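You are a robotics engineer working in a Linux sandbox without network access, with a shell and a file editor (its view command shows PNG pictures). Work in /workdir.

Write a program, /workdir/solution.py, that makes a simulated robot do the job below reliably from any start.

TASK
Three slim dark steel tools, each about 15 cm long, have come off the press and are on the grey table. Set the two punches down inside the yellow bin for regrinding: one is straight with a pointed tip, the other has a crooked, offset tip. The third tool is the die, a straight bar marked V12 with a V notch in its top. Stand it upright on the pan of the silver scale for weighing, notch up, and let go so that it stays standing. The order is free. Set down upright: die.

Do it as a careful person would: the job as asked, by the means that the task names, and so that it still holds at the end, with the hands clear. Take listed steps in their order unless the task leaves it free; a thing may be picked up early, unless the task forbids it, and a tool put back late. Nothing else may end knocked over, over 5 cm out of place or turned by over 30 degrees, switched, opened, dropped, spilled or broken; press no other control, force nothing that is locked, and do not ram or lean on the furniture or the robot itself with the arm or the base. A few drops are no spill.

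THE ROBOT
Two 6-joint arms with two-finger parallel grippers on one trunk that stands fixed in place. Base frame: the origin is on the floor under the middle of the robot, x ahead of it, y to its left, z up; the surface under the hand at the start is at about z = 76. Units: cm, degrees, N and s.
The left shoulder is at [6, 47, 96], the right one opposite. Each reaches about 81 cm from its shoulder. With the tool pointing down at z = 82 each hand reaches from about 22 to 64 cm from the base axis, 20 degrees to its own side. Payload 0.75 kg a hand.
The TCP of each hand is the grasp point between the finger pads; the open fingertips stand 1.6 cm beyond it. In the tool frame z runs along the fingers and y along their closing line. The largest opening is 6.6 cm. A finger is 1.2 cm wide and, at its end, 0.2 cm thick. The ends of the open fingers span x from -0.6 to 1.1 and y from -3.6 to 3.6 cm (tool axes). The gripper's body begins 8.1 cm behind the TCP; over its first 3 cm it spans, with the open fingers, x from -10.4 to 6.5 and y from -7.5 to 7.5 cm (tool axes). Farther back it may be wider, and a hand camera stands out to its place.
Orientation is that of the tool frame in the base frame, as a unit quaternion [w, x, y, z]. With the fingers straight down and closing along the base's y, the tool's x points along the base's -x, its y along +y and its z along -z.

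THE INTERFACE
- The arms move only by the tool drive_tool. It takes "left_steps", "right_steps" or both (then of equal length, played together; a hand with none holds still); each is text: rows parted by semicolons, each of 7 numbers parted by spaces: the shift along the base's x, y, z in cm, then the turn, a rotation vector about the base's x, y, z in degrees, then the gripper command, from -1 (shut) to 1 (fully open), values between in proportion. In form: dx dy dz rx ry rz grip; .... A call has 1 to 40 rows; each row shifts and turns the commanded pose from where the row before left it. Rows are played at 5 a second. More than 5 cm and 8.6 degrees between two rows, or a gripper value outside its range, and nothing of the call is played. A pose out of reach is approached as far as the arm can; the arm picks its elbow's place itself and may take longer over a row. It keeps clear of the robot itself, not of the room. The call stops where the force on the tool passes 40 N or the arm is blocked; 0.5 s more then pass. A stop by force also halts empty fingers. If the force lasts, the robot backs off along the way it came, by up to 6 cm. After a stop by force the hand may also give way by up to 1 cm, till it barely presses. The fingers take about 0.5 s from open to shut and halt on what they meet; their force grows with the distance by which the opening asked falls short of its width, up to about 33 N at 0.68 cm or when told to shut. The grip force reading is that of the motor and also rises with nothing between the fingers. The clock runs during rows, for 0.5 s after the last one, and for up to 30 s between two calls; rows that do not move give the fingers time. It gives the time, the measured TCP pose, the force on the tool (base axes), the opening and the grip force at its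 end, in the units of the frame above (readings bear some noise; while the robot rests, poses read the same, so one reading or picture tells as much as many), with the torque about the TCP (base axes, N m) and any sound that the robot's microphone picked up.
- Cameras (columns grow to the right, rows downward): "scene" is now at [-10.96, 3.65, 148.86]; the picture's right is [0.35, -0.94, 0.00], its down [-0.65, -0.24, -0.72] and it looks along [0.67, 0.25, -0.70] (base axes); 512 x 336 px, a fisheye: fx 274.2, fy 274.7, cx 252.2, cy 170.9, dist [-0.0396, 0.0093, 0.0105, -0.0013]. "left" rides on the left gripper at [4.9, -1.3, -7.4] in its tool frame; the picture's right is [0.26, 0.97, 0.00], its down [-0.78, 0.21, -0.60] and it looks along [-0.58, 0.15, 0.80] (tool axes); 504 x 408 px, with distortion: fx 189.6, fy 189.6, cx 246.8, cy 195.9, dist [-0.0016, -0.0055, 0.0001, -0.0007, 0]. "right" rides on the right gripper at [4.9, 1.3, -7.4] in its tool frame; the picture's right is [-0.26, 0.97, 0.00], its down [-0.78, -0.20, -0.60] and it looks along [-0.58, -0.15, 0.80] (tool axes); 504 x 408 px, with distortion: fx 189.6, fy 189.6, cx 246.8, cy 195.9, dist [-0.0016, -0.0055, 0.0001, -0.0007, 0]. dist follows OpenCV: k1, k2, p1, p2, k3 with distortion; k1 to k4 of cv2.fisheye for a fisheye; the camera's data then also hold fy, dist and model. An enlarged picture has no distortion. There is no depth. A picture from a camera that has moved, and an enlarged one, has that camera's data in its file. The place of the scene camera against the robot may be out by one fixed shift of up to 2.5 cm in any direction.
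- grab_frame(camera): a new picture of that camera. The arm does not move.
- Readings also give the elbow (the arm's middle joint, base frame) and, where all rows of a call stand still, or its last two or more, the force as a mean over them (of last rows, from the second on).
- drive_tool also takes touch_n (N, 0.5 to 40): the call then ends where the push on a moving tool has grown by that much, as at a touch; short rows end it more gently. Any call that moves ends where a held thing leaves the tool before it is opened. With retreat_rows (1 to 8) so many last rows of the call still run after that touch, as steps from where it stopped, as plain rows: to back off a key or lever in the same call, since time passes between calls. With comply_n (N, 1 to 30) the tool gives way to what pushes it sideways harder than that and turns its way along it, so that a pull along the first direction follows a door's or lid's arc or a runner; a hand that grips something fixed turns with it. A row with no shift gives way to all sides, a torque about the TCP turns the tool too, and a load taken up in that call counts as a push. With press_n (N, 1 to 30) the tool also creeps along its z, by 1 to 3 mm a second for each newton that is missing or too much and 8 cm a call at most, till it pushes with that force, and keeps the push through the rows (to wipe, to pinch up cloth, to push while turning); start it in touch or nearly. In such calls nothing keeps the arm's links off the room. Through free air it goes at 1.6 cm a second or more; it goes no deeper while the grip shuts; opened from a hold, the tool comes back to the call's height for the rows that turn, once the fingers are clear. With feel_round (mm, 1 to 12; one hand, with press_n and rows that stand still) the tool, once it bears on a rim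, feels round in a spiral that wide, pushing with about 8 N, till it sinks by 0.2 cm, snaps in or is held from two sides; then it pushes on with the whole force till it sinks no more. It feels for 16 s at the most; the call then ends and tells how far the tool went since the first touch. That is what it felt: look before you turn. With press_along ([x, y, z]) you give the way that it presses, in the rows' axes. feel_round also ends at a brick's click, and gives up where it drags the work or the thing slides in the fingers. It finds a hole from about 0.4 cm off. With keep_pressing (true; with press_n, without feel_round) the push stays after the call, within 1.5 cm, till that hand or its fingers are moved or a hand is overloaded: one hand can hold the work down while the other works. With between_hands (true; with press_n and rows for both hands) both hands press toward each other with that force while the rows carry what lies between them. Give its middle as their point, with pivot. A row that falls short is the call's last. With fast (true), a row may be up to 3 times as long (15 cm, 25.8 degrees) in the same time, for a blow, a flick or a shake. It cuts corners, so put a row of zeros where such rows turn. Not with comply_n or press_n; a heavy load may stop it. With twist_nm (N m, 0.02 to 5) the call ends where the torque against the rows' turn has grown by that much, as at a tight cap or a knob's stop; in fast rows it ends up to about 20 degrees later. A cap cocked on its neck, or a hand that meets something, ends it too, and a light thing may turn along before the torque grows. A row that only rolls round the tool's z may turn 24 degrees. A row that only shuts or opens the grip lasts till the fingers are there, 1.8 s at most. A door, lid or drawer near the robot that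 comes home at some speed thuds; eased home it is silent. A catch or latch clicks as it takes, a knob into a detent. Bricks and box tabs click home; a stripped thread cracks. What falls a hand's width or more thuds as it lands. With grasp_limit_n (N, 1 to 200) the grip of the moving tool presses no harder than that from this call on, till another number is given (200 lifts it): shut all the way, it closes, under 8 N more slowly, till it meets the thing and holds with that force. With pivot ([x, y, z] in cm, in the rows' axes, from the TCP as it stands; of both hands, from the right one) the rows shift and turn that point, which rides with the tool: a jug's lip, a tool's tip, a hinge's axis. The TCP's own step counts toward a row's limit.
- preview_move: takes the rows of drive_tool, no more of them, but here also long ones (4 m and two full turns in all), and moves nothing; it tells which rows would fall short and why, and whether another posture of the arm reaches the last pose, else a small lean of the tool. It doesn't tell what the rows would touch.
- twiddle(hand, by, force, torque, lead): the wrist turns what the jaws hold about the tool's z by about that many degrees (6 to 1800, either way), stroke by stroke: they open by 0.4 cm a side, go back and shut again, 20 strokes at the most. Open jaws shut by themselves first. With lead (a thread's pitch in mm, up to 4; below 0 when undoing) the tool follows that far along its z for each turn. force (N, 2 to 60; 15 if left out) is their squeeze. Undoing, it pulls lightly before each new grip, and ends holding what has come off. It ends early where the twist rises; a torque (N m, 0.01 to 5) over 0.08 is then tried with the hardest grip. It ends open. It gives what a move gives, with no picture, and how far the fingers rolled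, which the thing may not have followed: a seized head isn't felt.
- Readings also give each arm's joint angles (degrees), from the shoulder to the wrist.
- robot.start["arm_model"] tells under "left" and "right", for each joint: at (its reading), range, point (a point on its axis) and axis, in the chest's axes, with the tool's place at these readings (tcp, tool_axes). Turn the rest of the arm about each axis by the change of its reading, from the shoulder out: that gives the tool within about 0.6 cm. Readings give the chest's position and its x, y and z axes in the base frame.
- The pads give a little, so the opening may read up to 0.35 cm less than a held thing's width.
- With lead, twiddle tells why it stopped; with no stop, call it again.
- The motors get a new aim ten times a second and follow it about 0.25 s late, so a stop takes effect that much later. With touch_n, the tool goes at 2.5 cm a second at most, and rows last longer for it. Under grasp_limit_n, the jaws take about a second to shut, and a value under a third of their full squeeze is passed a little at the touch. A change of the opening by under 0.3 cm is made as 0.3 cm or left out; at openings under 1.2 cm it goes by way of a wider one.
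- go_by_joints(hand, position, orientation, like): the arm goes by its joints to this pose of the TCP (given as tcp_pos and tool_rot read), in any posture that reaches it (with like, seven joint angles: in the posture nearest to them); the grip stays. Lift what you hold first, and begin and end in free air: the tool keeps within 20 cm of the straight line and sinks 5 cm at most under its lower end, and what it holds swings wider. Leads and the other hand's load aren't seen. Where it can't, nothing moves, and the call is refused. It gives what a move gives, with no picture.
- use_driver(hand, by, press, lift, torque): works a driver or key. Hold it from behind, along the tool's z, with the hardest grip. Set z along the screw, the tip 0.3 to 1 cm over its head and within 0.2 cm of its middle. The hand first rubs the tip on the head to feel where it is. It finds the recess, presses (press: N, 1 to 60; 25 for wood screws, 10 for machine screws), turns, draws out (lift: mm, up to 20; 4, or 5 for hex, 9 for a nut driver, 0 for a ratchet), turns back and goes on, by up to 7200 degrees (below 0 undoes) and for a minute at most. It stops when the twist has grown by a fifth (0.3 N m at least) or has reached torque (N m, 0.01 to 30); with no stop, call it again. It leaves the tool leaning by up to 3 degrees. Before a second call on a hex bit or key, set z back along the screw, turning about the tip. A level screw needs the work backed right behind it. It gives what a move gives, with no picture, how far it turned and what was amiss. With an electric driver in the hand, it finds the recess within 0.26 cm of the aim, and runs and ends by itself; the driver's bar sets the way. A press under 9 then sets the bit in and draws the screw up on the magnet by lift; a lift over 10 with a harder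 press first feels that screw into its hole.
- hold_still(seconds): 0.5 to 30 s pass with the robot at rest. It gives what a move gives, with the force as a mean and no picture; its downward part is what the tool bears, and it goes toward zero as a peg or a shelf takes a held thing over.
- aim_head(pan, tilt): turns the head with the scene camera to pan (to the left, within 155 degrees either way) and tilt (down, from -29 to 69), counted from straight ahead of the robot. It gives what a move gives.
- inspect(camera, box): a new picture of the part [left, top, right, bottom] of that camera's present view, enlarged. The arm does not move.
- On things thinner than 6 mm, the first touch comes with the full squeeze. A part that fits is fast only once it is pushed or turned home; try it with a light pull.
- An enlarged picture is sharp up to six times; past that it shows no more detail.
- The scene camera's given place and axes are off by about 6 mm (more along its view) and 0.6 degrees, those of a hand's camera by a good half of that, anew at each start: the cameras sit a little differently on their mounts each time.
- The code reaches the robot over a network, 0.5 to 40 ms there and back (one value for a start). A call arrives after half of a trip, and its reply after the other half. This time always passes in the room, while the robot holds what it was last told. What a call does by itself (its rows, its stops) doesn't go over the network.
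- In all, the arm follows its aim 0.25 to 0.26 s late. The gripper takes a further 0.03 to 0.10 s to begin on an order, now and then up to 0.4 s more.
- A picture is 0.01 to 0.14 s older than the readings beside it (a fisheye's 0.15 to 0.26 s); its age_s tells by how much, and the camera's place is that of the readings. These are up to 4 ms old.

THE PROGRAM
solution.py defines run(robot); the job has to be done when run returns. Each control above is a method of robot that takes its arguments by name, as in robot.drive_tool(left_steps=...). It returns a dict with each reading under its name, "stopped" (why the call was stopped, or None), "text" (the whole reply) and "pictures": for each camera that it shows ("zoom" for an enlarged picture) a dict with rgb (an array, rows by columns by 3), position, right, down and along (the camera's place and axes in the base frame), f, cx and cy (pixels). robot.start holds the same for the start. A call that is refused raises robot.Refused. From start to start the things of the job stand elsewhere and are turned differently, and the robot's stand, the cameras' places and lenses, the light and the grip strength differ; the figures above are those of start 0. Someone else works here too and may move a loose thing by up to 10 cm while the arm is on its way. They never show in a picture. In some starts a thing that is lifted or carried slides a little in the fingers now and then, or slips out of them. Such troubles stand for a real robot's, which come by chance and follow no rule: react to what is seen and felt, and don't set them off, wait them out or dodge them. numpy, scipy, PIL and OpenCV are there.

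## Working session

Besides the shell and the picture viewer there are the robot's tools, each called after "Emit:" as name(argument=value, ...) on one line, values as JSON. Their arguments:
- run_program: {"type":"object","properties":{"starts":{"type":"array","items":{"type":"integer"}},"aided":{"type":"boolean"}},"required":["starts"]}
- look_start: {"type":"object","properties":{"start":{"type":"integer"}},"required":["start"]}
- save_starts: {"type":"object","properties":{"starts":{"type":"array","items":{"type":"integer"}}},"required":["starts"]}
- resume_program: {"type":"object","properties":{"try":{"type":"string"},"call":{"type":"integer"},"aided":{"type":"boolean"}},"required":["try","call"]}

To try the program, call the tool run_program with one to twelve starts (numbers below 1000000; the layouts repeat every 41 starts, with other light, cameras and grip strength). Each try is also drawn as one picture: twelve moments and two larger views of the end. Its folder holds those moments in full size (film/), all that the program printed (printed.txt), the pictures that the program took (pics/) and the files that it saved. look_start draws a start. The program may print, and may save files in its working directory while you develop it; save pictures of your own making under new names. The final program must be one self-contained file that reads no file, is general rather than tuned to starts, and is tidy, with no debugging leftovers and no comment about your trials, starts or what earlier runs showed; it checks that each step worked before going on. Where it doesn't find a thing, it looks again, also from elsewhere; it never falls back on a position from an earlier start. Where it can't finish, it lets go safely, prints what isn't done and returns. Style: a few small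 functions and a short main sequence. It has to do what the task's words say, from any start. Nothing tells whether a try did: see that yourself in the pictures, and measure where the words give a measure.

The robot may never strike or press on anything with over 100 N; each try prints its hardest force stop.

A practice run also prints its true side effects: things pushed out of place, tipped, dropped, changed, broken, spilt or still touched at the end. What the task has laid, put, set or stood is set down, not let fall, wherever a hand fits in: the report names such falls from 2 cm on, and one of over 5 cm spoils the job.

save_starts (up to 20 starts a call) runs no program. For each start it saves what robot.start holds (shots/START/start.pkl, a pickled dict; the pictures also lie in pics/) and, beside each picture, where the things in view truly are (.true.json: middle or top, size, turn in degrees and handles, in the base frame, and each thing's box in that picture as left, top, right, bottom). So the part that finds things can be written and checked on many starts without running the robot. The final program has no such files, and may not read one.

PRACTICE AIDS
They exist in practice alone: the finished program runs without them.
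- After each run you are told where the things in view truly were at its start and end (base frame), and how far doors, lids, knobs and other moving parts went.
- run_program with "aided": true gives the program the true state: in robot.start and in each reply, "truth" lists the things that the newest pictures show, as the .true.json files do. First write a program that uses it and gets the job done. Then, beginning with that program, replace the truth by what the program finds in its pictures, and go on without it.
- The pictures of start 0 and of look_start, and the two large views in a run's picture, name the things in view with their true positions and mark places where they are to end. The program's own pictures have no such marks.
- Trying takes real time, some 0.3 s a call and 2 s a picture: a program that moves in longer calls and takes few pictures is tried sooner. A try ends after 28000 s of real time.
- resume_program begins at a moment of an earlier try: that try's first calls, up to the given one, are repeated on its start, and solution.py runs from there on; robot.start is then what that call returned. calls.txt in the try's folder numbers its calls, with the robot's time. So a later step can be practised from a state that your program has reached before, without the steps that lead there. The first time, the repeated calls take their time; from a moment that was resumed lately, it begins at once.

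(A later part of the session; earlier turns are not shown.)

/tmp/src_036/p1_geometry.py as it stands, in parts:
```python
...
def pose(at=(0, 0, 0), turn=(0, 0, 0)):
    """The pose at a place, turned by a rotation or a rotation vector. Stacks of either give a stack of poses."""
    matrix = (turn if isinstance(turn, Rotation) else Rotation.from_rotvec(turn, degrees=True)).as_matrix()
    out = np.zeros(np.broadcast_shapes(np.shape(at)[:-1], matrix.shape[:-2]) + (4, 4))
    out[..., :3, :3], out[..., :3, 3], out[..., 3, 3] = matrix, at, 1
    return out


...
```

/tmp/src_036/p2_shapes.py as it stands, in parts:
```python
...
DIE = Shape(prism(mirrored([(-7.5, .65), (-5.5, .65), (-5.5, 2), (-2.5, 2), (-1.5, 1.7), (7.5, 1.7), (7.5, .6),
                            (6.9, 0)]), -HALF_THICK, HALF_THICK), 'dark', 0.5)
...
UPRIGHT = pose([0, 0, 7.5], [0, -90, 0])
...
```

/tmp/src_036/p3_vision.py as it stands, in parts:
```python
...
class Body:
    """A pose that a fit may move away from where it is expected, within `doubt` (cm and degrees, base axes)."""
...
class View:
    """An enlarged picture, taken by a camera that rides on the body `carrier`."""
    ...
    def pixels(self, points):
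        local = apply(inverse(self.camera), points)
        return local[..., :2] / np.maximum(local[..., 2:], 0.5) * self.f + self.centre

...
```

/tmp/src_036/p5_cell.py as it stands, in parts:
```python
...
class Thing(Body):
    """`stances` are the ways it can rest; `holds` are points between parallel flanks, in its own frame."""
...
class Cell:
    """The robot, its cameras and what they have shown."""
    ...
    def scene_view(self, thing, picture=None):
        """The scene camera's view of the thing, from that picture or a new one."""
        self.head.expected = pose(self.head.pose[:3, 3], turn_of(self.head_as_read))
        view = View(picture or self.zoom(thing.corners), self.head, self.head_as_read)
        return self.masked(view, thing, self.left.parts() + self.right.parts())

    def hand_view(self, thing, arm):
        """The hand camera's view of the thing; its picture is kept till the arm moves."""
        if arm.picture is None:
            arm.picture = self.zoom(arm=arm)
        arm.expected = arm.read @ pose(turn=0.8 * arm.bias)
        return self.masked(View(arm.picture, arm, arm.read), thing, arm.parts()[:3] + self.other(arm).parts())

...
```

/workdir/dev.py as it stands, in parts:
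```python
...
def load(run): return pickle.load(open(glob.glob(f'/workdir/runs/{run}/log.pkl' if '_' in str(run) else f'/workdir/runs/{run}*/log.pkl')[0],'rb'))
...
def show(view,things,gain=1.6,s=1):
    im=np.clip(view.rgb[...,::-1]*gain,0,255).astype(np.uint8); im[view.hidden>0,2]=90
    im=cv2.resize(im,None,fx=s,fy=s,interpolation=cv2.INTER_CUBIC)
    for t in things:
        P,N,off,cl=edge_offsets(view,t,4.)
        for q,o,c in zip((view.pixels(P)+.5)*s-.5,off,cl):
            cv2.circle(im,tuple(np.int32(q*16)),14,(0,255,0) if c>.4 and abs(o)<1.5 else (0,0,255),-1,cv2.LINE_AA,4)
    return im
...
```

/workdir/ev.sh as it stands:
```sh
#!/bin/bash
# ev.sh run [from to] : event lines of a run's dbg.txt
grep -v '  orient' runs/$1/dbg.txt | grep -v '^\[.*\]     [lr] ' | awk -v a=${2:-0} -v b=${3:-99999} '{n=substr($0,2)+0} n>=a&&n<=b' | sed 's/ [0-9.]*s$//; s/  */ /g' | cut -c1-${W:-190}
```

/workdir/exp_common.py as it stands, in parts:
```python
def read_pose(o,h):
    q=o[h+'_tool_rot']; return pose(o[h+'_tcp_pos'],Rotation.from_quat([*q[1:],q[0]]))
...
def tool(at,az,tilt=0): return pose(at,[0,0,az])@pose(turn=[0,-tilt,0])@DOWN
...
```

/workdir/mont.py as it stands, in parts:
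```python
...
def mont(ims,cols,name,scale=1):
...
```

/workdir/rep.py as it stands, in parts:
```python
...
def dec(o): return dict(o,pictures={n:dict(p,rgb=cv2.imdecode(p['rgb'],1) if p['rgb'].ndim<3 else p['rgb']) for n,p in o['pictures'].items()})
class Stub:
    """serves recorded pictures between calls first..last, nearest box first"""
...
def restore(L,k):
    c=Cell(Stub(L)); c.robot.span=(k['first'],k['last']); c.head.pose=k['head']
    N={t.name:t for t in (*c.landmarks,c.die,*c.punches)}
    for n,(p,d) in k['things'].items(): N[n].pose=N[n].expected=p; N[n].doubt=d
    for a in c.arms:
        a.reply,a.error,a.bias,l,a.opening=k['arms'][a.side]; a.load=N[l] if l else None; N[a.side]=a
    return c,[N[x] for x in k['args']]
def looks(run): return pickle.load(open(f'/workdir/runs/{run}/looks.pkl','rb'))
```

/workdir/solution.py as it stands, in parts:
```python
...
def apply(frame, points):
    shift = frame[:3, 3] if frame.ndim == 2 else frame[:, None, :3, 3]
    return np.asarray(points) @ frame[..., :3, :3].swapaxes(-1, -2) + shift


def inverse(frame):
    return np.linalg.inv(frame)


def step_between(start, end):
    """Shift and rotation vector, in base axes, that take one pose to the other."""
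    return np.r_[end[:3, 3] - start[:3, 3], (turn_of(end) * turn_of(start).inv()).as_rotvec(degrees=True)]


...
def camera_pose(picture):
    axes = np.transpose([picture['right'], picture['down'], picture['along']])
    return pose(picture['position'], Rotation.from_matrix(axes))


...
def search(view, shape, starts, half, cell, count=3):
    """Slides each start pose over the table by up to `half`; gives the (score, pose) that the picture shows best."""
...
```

```bash
cd /workdir && ls runs/039_start152/*look_at.jpg | head -12 | xargs -n1 basename | tr '\n' ' '; python3 - <<'E'
from rep import *
L=load('039_start152')
ims=[]
for n in (76,231,236,410,415):
    k=[k for k in looks('039_start152') if k['last']==n][0]
    c,(t,a)=restore(L,k)
    v=c.hand_view(t,a); ims.append(show(v,[t],2.0))
ims.append(show(c.scene_view(t),[t],2.0))
mont(ims,3,'v/a.png')
E
W=175 ./ev.sh 039_start186 50 2000 | grep -v '>> \(let_go\|swing\|carry\|stand_on\|die_on\)' | grep -v 'search_for False\|punch' | head -24
```

```text
o038_look_at.jpg o043_look_at.jpg o076_look_at.jpg o1000_look_at.jpg o1158_look_at.jpg o1181_look_at.jpg o1186_look_at.jpg o1197_look_at.jpg o1204_look_at.jpg o231_look_at.jpg o236_look_at.jpg o259_look_at.jpg [ 50 54.6] !! TROUBLE the die left the fingers
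[466 353.2] search_for True 0.45 die at [ 21.4 -24.3 83.5] az -91 lean 0.0 low 76.00 ax [-0. 0.] | TRUE [24.2, -17.8, 76.8] yaw 0.0 tilt 92 low 75.8
[467 362.1] >> pick right die 
[474 373.5] look_at False 0.20 [] die none [ 0. -0.1 -0.1 -3.9 -0.6 -1.2]
[474 373.5] !! TROUBLE the die is not where it was
[1136 759.3] >> lay_in_bin left
[1149 784.5] plan cost 5.9 mid 5.6 gap 0.02 sink 4.6 walls 1.5
[1163 809.6] look_in_bin 30.0 shown 1.00
[1184 848.6] >> lay_in_bin right
[1197 869.6] plan cost 7.0 mid 5.3 gap 0.00 sink 1.9 walls 1.4
[1211 899.0] look_in_bin 53.75 shown 1.00
[1654 1233.2] search_for True 0.41 die at [ 24.7 -17.7 76.7] az 145 lean 90.0 low 76.00 | TRUE [24.2, -17.8, 76.8] yaw 0.0 tilt 92 low 75.8
[1655 1257.0] >> pick right die 
[1662 1267.8] look_at True 0.66 [0.66] die at [ 24. -17.5 76.7] az 144 lean 90.0 low 76.00 | TRUE [24.2, -17.8, 76.8] yaw 0.0 tilt 92 low 75.8 [ 0. -0.3 0.5 1.1 -2.3 -0.3]
[1671 1274.2] look_at True 0.61 [0.61] die at [ 24. -17.5 76.7] az 144 lean 90.0 low 76.00 | TRUE [24.2, -17.8, 76.8] yaw 0.0 tilt 92 low 75.8 [-0. -0.1 0.4 1.1 -2. -0.2]
[1684 1325.7] !! TROUBLE the right hand does not get down
[1684 1325.7] >> pick right die 
[1690 1328.1] look_at True 0.59 [0.59] die at [ 24.1 -17.6 76.7] az 144 lean 90.0 low 76.00 | TRUE [24.2, -17.8, 76.8] yaw 0.0 tilt 92 low 75.8 [ 0.1 0.1 0.7 1.4 -2.3 -0. ]
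[1699 1334.7] look_at True 0.59 [0.59] die at [ 24. -17.7 76.7] az 144 lean 90.0 low 76.00 | TRUE [24.2, -17.8, 76.8] yaw 0.0 tilt 92 low 75.8 [ 0. 0. 0.7 1.7 -1.7 0.3]
[1712 1385.8] !! TROUBLE the right hand does not get down
[1712 1385.8] >> pick right die 
[1718 1391.4] look_at True 0.67 [0.67] die at [ 23.9 -17.3 76.7] az 144 lean 90.0 low 76.00 | TRUE [24.2, -17.8, 76.8] yaw 0.0 tilt 92 low 75.8 [-0. -0.2 0.5 -1.1 -2.2 -0.4]
[1727 1396.9] look_at True 0.58 [0.58] die at [ 24.1 -17.2 76.7] az 144 lean 90.0 low 76.00 | TRUE [24.2, -17.8, 76.8] yaw 0.0 tilt 92 low 75.8 [-0. -0. 0.1 -0.6 -1.9 -0.5]
[1740 1448.4] !! TROUBLE the right hand does not get down
```

View /workdir/v/a.png

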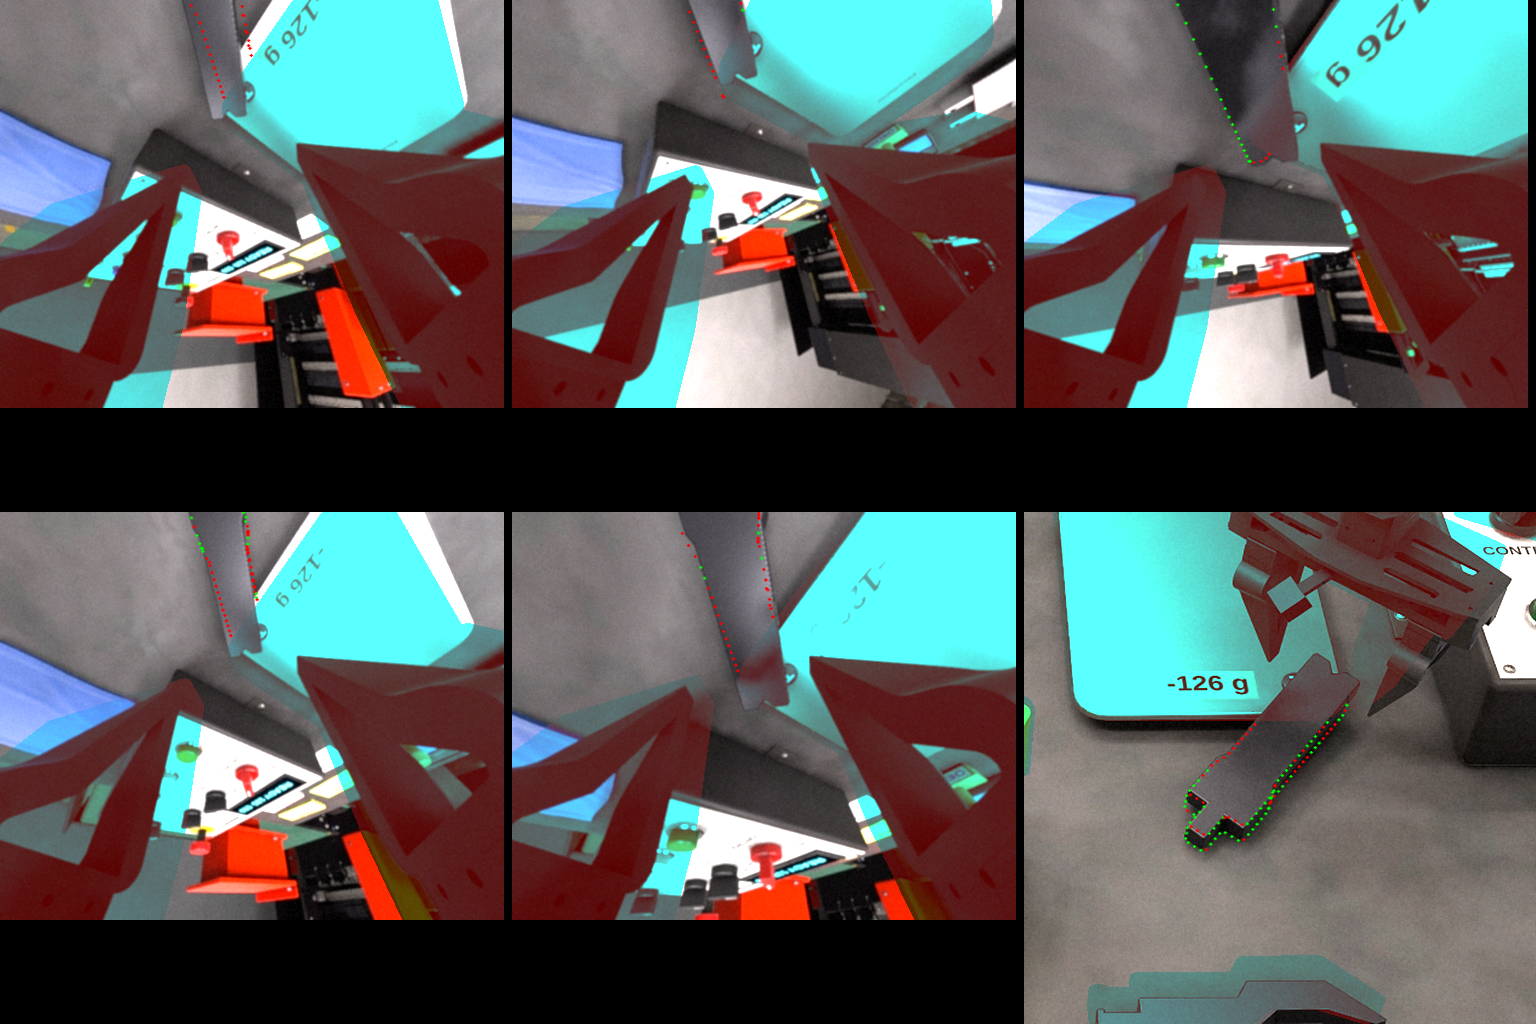

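```bash
cd /workdir && grep 'search_for' runs/039_start186/dbg.txt | sed 's/  */ /g' | cut -c1-60 | head -24 | tr '\n' ';'; echo; grep -v '  orient' runs/039_start186/dbg.txt | awk '{n=substr($0,2)+0} n>=1655&&n<=1684' | grep ' r [ 0-9]* d' | sed 's/  */ /g' | cut -c1-150 | sed -n '1,4p;10,12p'; python3 - <<'E'
from rep import *
L=load('039_start186')
print(L[1680][2]['text'][-500:])
ims=[]
for n in range(51,72):
    nm,k,o=L[n]
    if nm!='inspect': continue
    p=dec(o)['pictures']['zoom']; l=apply(inverse(camera_pose(p)),[24.2,-17.8,76.8]); px=l[:2]/l[2]*p['f']+(p['cx'],p['cy'])
    if 30<px[0]<480 and 0<px[1]<480: ims.append(np.clip(p['rgb'][...,::-1]*1.8,0,255).astype(np.uint8))
mont(ims[:6],3,'v/a.png')
E
cat > v/expC.py <<'E'
def run(robot):
    np.set_printoptions(precision=1,suppress=True,linewidth=170)
    T=read_pose(robot.start,'right'); first=True
    for y in (-8,-20,-33):
      for az,tilt in ((0,0),(90,0),(170,0),(170,25),(90,30),(-90,0)):
        out=[]
        for x in (18,20,22,24,26,28):
            G=tool([x,y,97],az,tilt); d=step_between(T,G)
            rows=[[*d,1]]+[[0,0,-1,0,0,0,1]]*20
            o=robot.preview_move(right_steps=';'.join(' '.join('%.3f'%v for v in r) for r in rows))
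            if first: print(o.keys(),o['text']); first=False
            import re
            m=re.search(r'row[s]? (\d+)',o['text']); out.append(98-int(m.group(1)) if m else 'ok')
        print(y,az,tilt,out)
E
cat src/p1*.py exp_common.py v/expC.py > solution.py
```

```text
[ 12 8.3] search_for True 0.71 bin at [32. 10.7 76. ] az -9 ;[ 13 8.3] search_for True 0.87 scale at [64.2 -9.4 76. ] az ;[ 27 8.3] search_for True 0.86 die at [ 29.6 -21.4 83.5] az ;[ 29 8.3] search_for True 0.66 straight punch at [36.3 36.4 ;[ 31 8.3] search_for True 0.73 offset punch at [31.3 -8.7 76;[ 67 65.1] search_for False 0.58 die none 49.0s;[105 103.9] search_for False 0.37 die none 9.0s;[140 117.2] search_for False 0.55 die none 8.8s;[172 131.4] search_for False 0.32 die none 13.4s;[193 149.3] search_for False 0.28 die none 9.4s;[205 161.1] search_for False 0.35 die none 7.1s;[230 179.8] search_for False 0.29 die none 10.6s;[259 192.3] search_for False 0.28 die none 11.5s;[296 208.3] search_for False 0.35 die none 12.8s;[330 226.3] search_for False 0.10 die none 15.0s;[367 245.3] search_for False 0.40 die none 14.9s;[384 273.9] search_for False 0.56 die none 82.3s;[422 313.0] search_for False 0.38 die none 15.1s;[459 332.2] search_for False 0.40 die none 15.3s;[466 353.2] search_for True 0.45 die at [ 21.4 -24.3 83.5] a;[490 385.4] search_for False 0.59 die none 55.9s;[527 424.6] search_for False 0.34 die none 10.7s;[564 438.9] search_for False 0.65 die none 11.7s;[599 455.9] search_for False 0.27 die none 9.6s;
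[1655 1257.0] r 24 d [ 3.3 -25.9 3.9 -6.6 7.5 -50.7] at [ 30.3 -46.9 106.2] q [111. 4. 91. -4.] F [10. 0. 3.] w 3.57 0.1 
[1656 1258.4] r 3 d [0. 0. 0. 0. 0. 0.] at [ 30.3 -47. 106.2] q [112. 4. 91. -5.] F [ 8. -0. 3.] w 6.57 0.0 
[1657 1267.0] r 40 d [ -9.7 32.1 -14. -0.2 -0.3 144.2] at [ 20.5 -15. 93. ] q [108. 1. 69. -81.] F [0. 2. 7.] w 6.57 0.0 
[1658 1267.8] r 1 d [ 0. 0. -2.7 0. 0. 0. ] at [ 20.6 -14.9 90.4] q [110. 1. 65. -81.] F [2. 2. 6.] w 6.57 0.0 
[1672 1276.7] r 8 d [-0.2 0. -5.5 0.9 -0.3 -0.9] at [ 20.1 -14.5 84.8] q [115. 2. 54. -80.] F [-0. -0. 5.] w 6.57 0.0 
[1673 1277.5] r 10 d [-0.1 0.1 -4.6 0.8 -0.4 -0.6] at [ 20.1 -14.5 84.8] q [115. 2. 54. -80.] F [ 0. -1. 6.] w 6.57 0.0 
[1674 1278.2] r 10 d [-0.1 0.1 -4.6 0.8 -0.4 -0.6] at [ 20.1 -14.5 84.8] q [115. 2. 54. -80.] F [ 1. -0. 4.] w 6.57 0.0 
4, -14.6, 84.12]
right_tool_rot: [0.025, 0.953, -0.3, -0.015]
right_ft_force: [-1.1, -1.6, 4.7]
right_torque: [-0.23, 0.07, 0.01]
right_grip_width: 6.57
right_grip_force: 0.1
right_joint angles: [65.8, 14.9, 0.0, 115.3, 1.7, 52.9, -80.3]
right_elbow: [11.51, -34.68, 123.38]
right joints allow a turn about the tool's z of: [0.0, -60.0]
chest position: [-0.01, 0.0, 96.0]
chest axes: [[1.0, 0.0, 0.0], [0.0, 1.0, 0.0], [0.0, 0.0, 1.0]]
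head pan, tilt: [0.1, 46.1]
stops so far: 1, the hardest at 40 N
```

View /workdir/v/a.png

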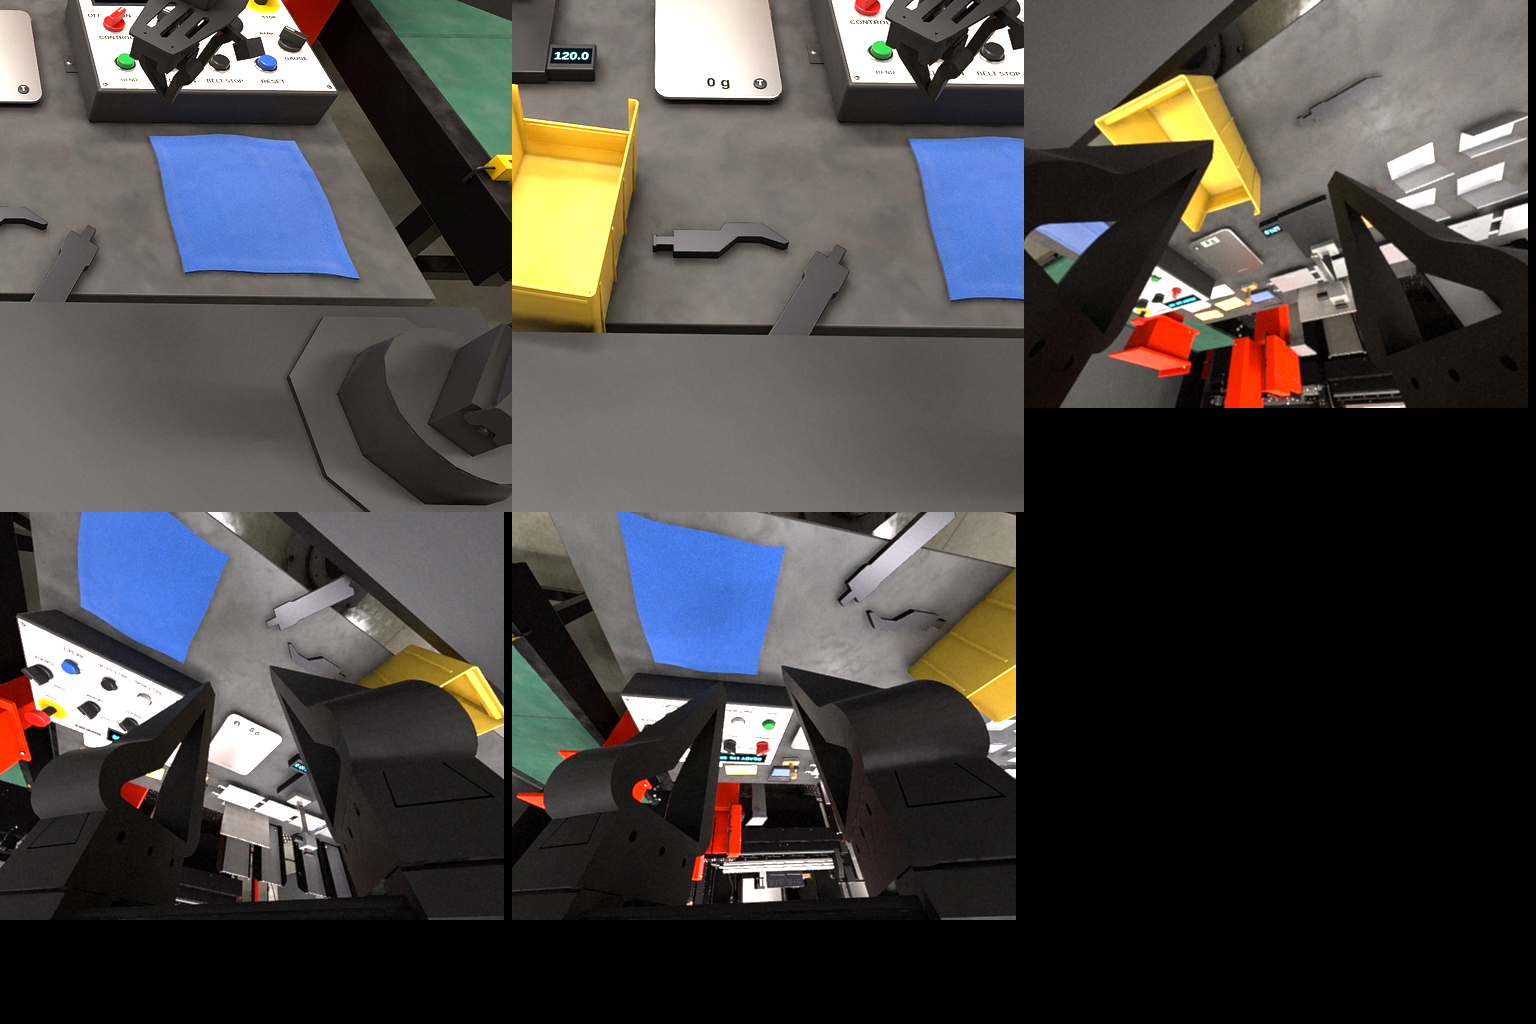

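Emit:
run_program(starts=[186], aided=true)

```text
start 186: the program ran to its end; ended at 5 s after 108 calls; force stops 0; side effects: none; picture: runs/040_start186/film.png
truly, at the start (base frame, cm): straight punch middle [36.0, 36.0, 76.7], turned -90.0 degrees; parts bin middle [31.4, 9.3, 82.2], turned 81.0 degrees; offset punch middle [31.5, -9.0, 76.7], turned -171.0 degrees; bending die middle [29.6, -21.7, 83.5], turned 146.0 degrees; parts scale pan top [64.8, -10.0, 77.8], turned -90.0 degrees; gauge slider middle [70.7, 19.6, 92.0], slid to 0.0 (shut 0.0, open 9.8); parts scale tare button middle [54.4, -15.5, 77.9], slid to -0.0 (shut 0.0, open 0.2); bend key middle [54.5, -30.0, 84.3], slid to -0.0 (shut 0.0, open 0.5); height gauge middle [65.8, 16.7, 85.8], turned -90.0 degrees; sanding block middle [65.0, 35.5, 77.5], turned -2.0 degrees; angle bracket middle [56.8, 47.0, 78.7], turned -87.0 degrees
truly, at the end (base frame, cm): straight punch middle [36.0, 36.0, 76.7], turned -90.0 degrees; parts bin middle [31.4, 9.3, 82.2], turned 81.0 degrees; offset punch middle [31.5, -9.0, 76.7], turned -171.0 degrees; bending die middle [29.6, -21.7, 83.5], turned 146.0 degrees; parts scale pan top [64.8, -10.0, 77.8], turned -90.0 degrees; gauge slider middle [70.7, 19.6, 92.0], slid to 0.0 (shut 0.0, open 9.8); parts scale tare button middle [54.4, -15.5, 77.9], slid to -0.0 (shut 0.0, open 0.2); bend key middle [54.5, -30.0, 84.3], slid to -0.0 (shut 0.0, open 0.5); height gauge middle [65.8, 16.7, 85.8], turned -90.0 degrees; sanding block middle [65.0, 35.5, 77.5], turned -2.0 degrees; angle bracket middle [56.8, 47.0, 78.7], turned -87.0 degrees
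truly, parts that move: gauge slider slides from 0 (shut) to 98 (open) mm: 0 at the start, 0 to 0 on the way, 0 at the end; parts scale tare button slides from 0 (shut) to 2 (open) mm: -0 at the start, -0 to -0 on the way, -0 at the end; bend key slides from 0 (shut) to 5 (open) mm: -0 at the start, -0 to -0 on the way, -0 at the end
dict_keys(['stopped', 'text', 'right hand would fall short', 'truth', 'pictures']) right hand would fall short: row 14, 15, 16, 17, 18, 19, 20, 21 (row 14: the arm would meet the robot's body; short by 0.5 cm and 0.0 degrees; no clear posture reaches the last pose from here)
-8 0 0 [84, 78, 'ok', 'ok', 'ok', 'ok']
-8 90 0 [84, 84, 82, 'ok', 'ok', 'ok']
-8 170 0 [84, 80, 'ok', 'ok', 'ok', 'ok']
-8 170 25 [84, 'ok', 'ok', 'ok', 'ok', 'ok']
-8 90 30 [84, 84, 82, 'ok', 'ok', 'ok']
-8 -90 0 [84, 84, 82, 'ok', 'ok', 'ok']
-20 0 0 [84, 78, 'ok', 'ok', 'ok', 'ok']
-20 90 0 [84, 84, 82, 'ok', 'ok', 'ok']
-20 170 0 [84, 80, 'ok', 'ok', 'ok', 'ok']
-20 170 25 [84, 'ok', 'ok', 'ok', 'ok', 'ok']
-20 90 30 [84, 84, 82, 'ok', 'ok', 'ok']
-20 -90 0 [84, 84, 82, 'ok', 'ok', 'ok']
-33 0 0 [84, 78, 'ok', 'ok', 'ok', 'ok']
-33 90 0 [84, 84, 82, 'ok', 'ok', 'ok']
-33 170 0 [84, 80, 'ok', 'ok', 'ok', 'ok']
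-33 170 25 [84, 'ok', 'ok', 'ok', 'ok', 'ok']
-33 90 30 [84, 84, 82, 'ok', 'ok', 'ok']
-33 -90 0 [84, 84, 82, 'ok', 'ok', 'ok']
```

```bash
cd /workdir && export OMP_NUM_THREADS=1 && python3 - <<'E'
from rep import *
ims=[]
for run,n,az in (('039_start186',466,-91),('035_start147',83,-89)):
    L=load(run); i=[i for i in range(n+1) if L[i][0]=='inspect' and L[i][1]['camera']=='right'][-1]
    p=dec(L[i][2])['pictures']['zoom']; b=Body(np.eye(4),None); v=View(p,b,np.eye(4))
    t=Thing('d',DIE,[]); t.pose=pose([21.3,-24.4,76],[0,0,az-90])@UPRIGHT
    im=show(v,[t],2.0)
    for x,z,col in ((17.5,82,(255,0,255)),(17.5,78,(255,255,0))):
        for q in v.pixels(np.array([(x,y,z) for y in range(-50,20,2)])): cv2.circle(im,tuple(np.int32(q)),1,col,-1)
    ims.append(im)
for run in ('039_start186','039_start103','039_start152','039_start144','039_start137','039_start147'):
    L=load(run); k=looks(run)[0]; p=dec(L[6][2])['pictures']['zoom']; c=Cell(Stub(L)); c.head.pose=k['head']
    v=View(p,c.head,c.head_as_read)
    im=np.clip(v.rgb[...,::-1]*2,0,255).astype(np.uint8)
    for x,z,col in ((17.5,82,(255,0,255)),):
        for q in v.pixels(np.array([(x,y,z) for y in range(-50,20,2)])): cv2.circle(im,tuple(np.int32(q)),1,col,-1)
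    if len(ims)<6: ims.append(im[:408])
mont(ims,3,'v/a.png')
E
```

```text
(no output)
```

View /workdir/v/a.png

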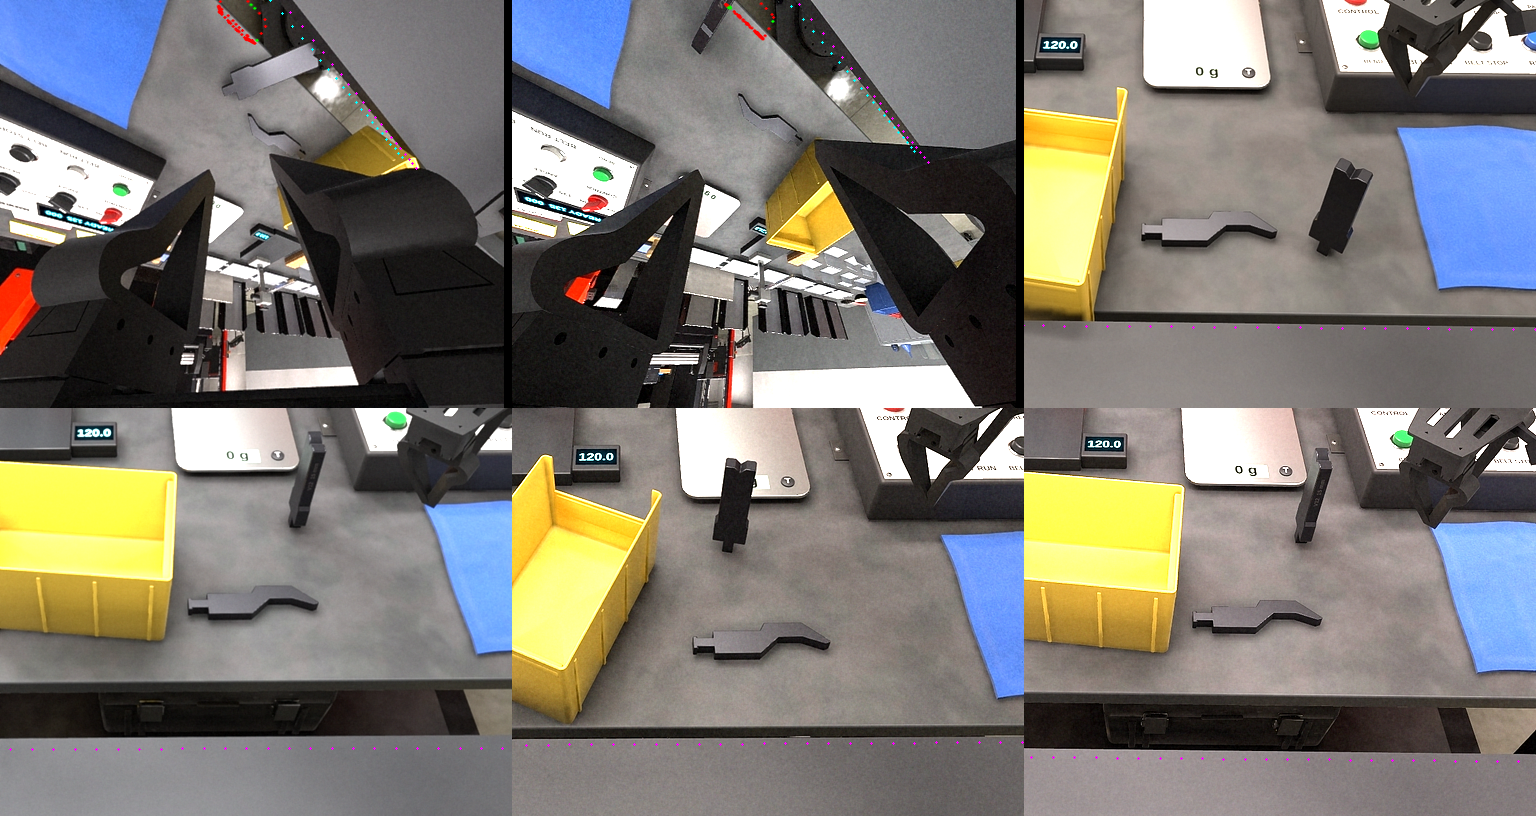

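```bash
cd /workdir; cat mk.sh; wc -l src/*; cat src/p1_geometry.py src/p2_shapes.py
```

```text
#!/bin/bash
# mk.sh exp.py : experiment on top of src p1..p3 ; mk.sh dev : whole program with logging ; mk.sh final
cd /workdir
case $1 in
 final) cat src/p*.py > solution.py;;
 dev) cat src/p*.py devwrap.py > solution.py; [ -n "$2" ] && echo "_TEST=$2" >> solution.py;;
 *) cat src/p[123]*.py exp_common.py $1 devwrap.py > solution.py;;
esac
python3 -c "import ast;ast.parse(open('solution.py').read())"
   69 src/p1_geometry.py
   73 src/p2_shapes.py
  214 src/p3_vision.py
  193 src/p4_arm.py
  272 src/p5_cell.py
  133 src/p6_plans.py
  247 src/p7_job.py
 1201 total
"""Stands the V12 die on the scale's pan, notch up, and lays the two punches in the yellow bin.

Things are found by fitting the edges of their shapes to the pictures. The same fit, on bin and scale, shows how the
cameras and the soft arms truly stand. Each step is checked, and a thing that is moved or lost is sought again.
"""
from contextlib import suppress
from functools import cache, partial
from itertools import compress, product

import cv2
import numpy as np
from scipy.spatial import ConvexHull
from scipy.spatial.transform import Rotation

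TABLE = 76.0
UP = np.array([0.0, 0.0, 1.0])


# ---------------------------------------------------------------- poses (4 x 4 matrices, cm and degrees)

def pose(at=(0, 0, 0), turn=(0, 0, 0)):
    """The pose at a place, turned by a rotation or a rotation vector. Stacks of either give a stack of poses."""
    matrix = (turn if isinstance(turn, Rotation) else Rotation.from_rotvec(turn, degrees=True)).as_matrix()
    out = np.zeros(np.broadcast_shapes(np.shape(at)[:-1], matrix.shape[:-2]) + (4, 4))
    out[..., :3, :3], out[..., :3, 3], out[..., 3, 3] = matrix, at, 1
    return out


def turn_of(frame):
    return Rotation.from_matrix(frame[..., :3, :3])


def apply(frame, points):
    shift = frame[:3, 3] if frame.ndim == 2 else frame[:, None, :3, 3]
    return np.asarray(points) @ frame[..., :3, :3].swapaxes(-1, -2) + shift


def inverse(frame):
    return np.linalg.inv(frame)


def step_between(start, end):
    """Shift and rotation vector, in base axes, that take one pose to the other."""
    return np.r_[end[:3, 3] - start[:3, 3], (turn_of(end) * turn_of(start).inv()).as_rotvec(degrees=True)]


def stepped(frame, step):
    step = np.r_[step, np.zeros(6 - len(step))]
    return pose(frame[:3, 3] + step[:3], Rotation.from_rotvec(step[3:], degrees=True) * turn_of(frame))


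def norm(vector):
    return np.linalg.norm(vector, axis=-1)


def unit(vector):
    return vector / np.maximum(norm(vector), 1e-9)[..., None]


def excess(value, limit):
    return np.maximum(value - limit, 0)


def bearing(vector):
    return np.degrees(np.arctan2(vector[..., 1], vector[..., 0]))


def box(xs, ys, zs):
    return np.array([(x, y, z) for x in xs for y in ys for z in zs], float)


# ---------------------------------------------------------------- shapes

class Shape:
    """Flat faces with points along their edges. `look` is 'dark', 'bright' or 'yellow' against the table."""

    def __init__(self, faces, look, spacing):
        self.faces = [np.array(face, float) for face in faces]
        self.look = look
        self.normals = np.array([unit(np.cross(f, np.roll(f, -1, 0)).sum(0)) for f in self.faces])
        self.middles = np.array([face.mean(0) for face in self.faces])
        self.corners = np.unique(np.vstack(self.faces), axis=0)
        edges = {tuple(sorted((tuple(a), tuple(b)))) for f in self.faces for a, b in zip(f, np.roll(f, -1, 0))}
        points, tangents = [], []
        for a, b in np.array(sorted(edges)):
            count = round(norm(b - a) / spacing)
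            points += [a + (b - a) * (i + 0.5) / count for i in range(count)]
            tangents += [unit(b - a)] * count
        self.points, self.tangents = np.array(points), np.array(tangents)


def prism(outline, low, high):
    """The faces of a counter-clockwise outline drawn out along z; the two caps come last."""
    sides = [[(*a, low), (*b, low), (*b, high), (*a, high)] for a, b in zip(outline, outline[1:] + outline[:1])]
    return sides + [[(*p, low) for p in outline[::-1]], [(*p, high) for p in outline]]


def mirrored(half):
    return [(x, -y) for x, y in half] + [(x, y) for x, y in half[::-1] if y]


def rounded_rectangle(half_length, half_width, radius):
    return [(np.sign(np.cos(mid)) * (half_length - radius) + radius * np.cos(mid + arc),
             np.sign(np.sin(mid)) * (half_width - radius) + radius * np.sin(mid + arc))
            for mid in np.radians([45, 135, 225, 315]) for arc in np.radians([-45, -15, 15, 45])]


def bin_faces():
    """A stacking bin with its low front at +x; each wall is seen from both sides."""
    (x, y), cut = BIN_HALF, 0.35
    rim = [(x, y - 1.2), (x, y - cut), (x - cut, y), (cut - x, y), (-x, y - cut)]
    rim += [(a, -b) for a, b in rim[::-1]]
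    foot = [(a - 0.2 * np.sign(a), b - 0.2 * np.sign(b), 0) for a, b in rim]
    faces = [[foot[i], foot[i + 1], (*rim[i + 1], BIN_HEIGHT), (*rim[i], BIN_HEIGHT)] for i in range(len(rim) - 1)]
    faces += [[foot[-1], foot[0], (*rim[0], BIN_FRONT), (*rim[-1], BIN_FRONT)], foot[::-1]]
    return faces + [face[::-1] for face in faces]


def on_edge(a, b):
    """The stance of a tool that rests on the line from a to b of its outline."""
    rolled = pose(turn=[90, 0, 0]) @ pose(turn=-bearing(np.subtract(b, a)) * UP)
    return pose(-apply(rolled, [*a, 0])[2] * UP) @ rolled


BIN_HALF, BIN_HEIGHT, BIN_FRONT, BIN_FLOOR = np.array([11.75, 7.5]), 12.5, 6.5, 0.4
SCALE_HALF, PAN_HEIGHT, HALF_THICK = np.array([11, 8.5]), 1.8, 0.75
# The tools' x runs from the tang to the tip or the notch, their z through the thickness.
STRAIGHT = Shape(prism(mirrored([(-7.8, 1), (-6.85, 1), (-6.85, .5), (-5, .5), (-5, 1.4), (-2.4, 1.4), (-2.05, 1.1),
                                 (5.4, 1.1), (7.8, 0)]), -HALF_THICK, HALF_THICK), 'dark', 0.5)
OFFSET = Shape(prism([(-7.5, -1.2), (-7.1, -1.2), (-7.1, -1), (-5.25, -1), (-5.25, -1.9), (-.25, -1.9), (1.95, .1),
                      (4.55, .1), (7, -.85), (7.5, -.55), (4.75, 1.9), (.55, 1.9), (0, .9), (-5.25, .9), (-5.25, 0),
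                      (-7.1, 0), (-7.1, .2), (-7.5, .2)], -HALF_THICK, HALF_THICK), 'dark', 0.5)
DIE = Shape(prism(mirrored([(-7.5, .65), (-5.5, .65), (-5.5, 2), (-2.5, 2), (-1.5, 1.7), (7.5, 1.7), (7.5, .6),
                            (6.9, 0)]), -HALF_THICK, HALF_THICK), 'dark', 0.5)
SCALE = Shape(prism(rounded_rectangle(*SCALE_HALF, 2.0), PAN_HEIGHT - 0.5, PAN_HEIGHT), 'bright', 0.7)
BIN = Shape(bin_faces(), 'yellow', 1.0)

FLAT, FLIPPED = pose([0, 0, HALF_THICK]), pose([0, 0, HALF_THICK], [180, 0, 0])
UPRIGHT = pose([0, 0, 7.5], [0, -90, 0])
STRAIGHT_STANCES = FLAT, on_edge((-2.4, -1.4), (5.4, -1.1))
OFFSET_STANCES = FLAT, FLIPPED, on_edge((.55, 1.9), (-5.25, .9)), on_edge((-5.25, -1.9), (-.25, -1.9))
DIE_STANCES = UPRIGHT, FLAT, on_edge((-2.5, -2), (7.5, -1.7))
```

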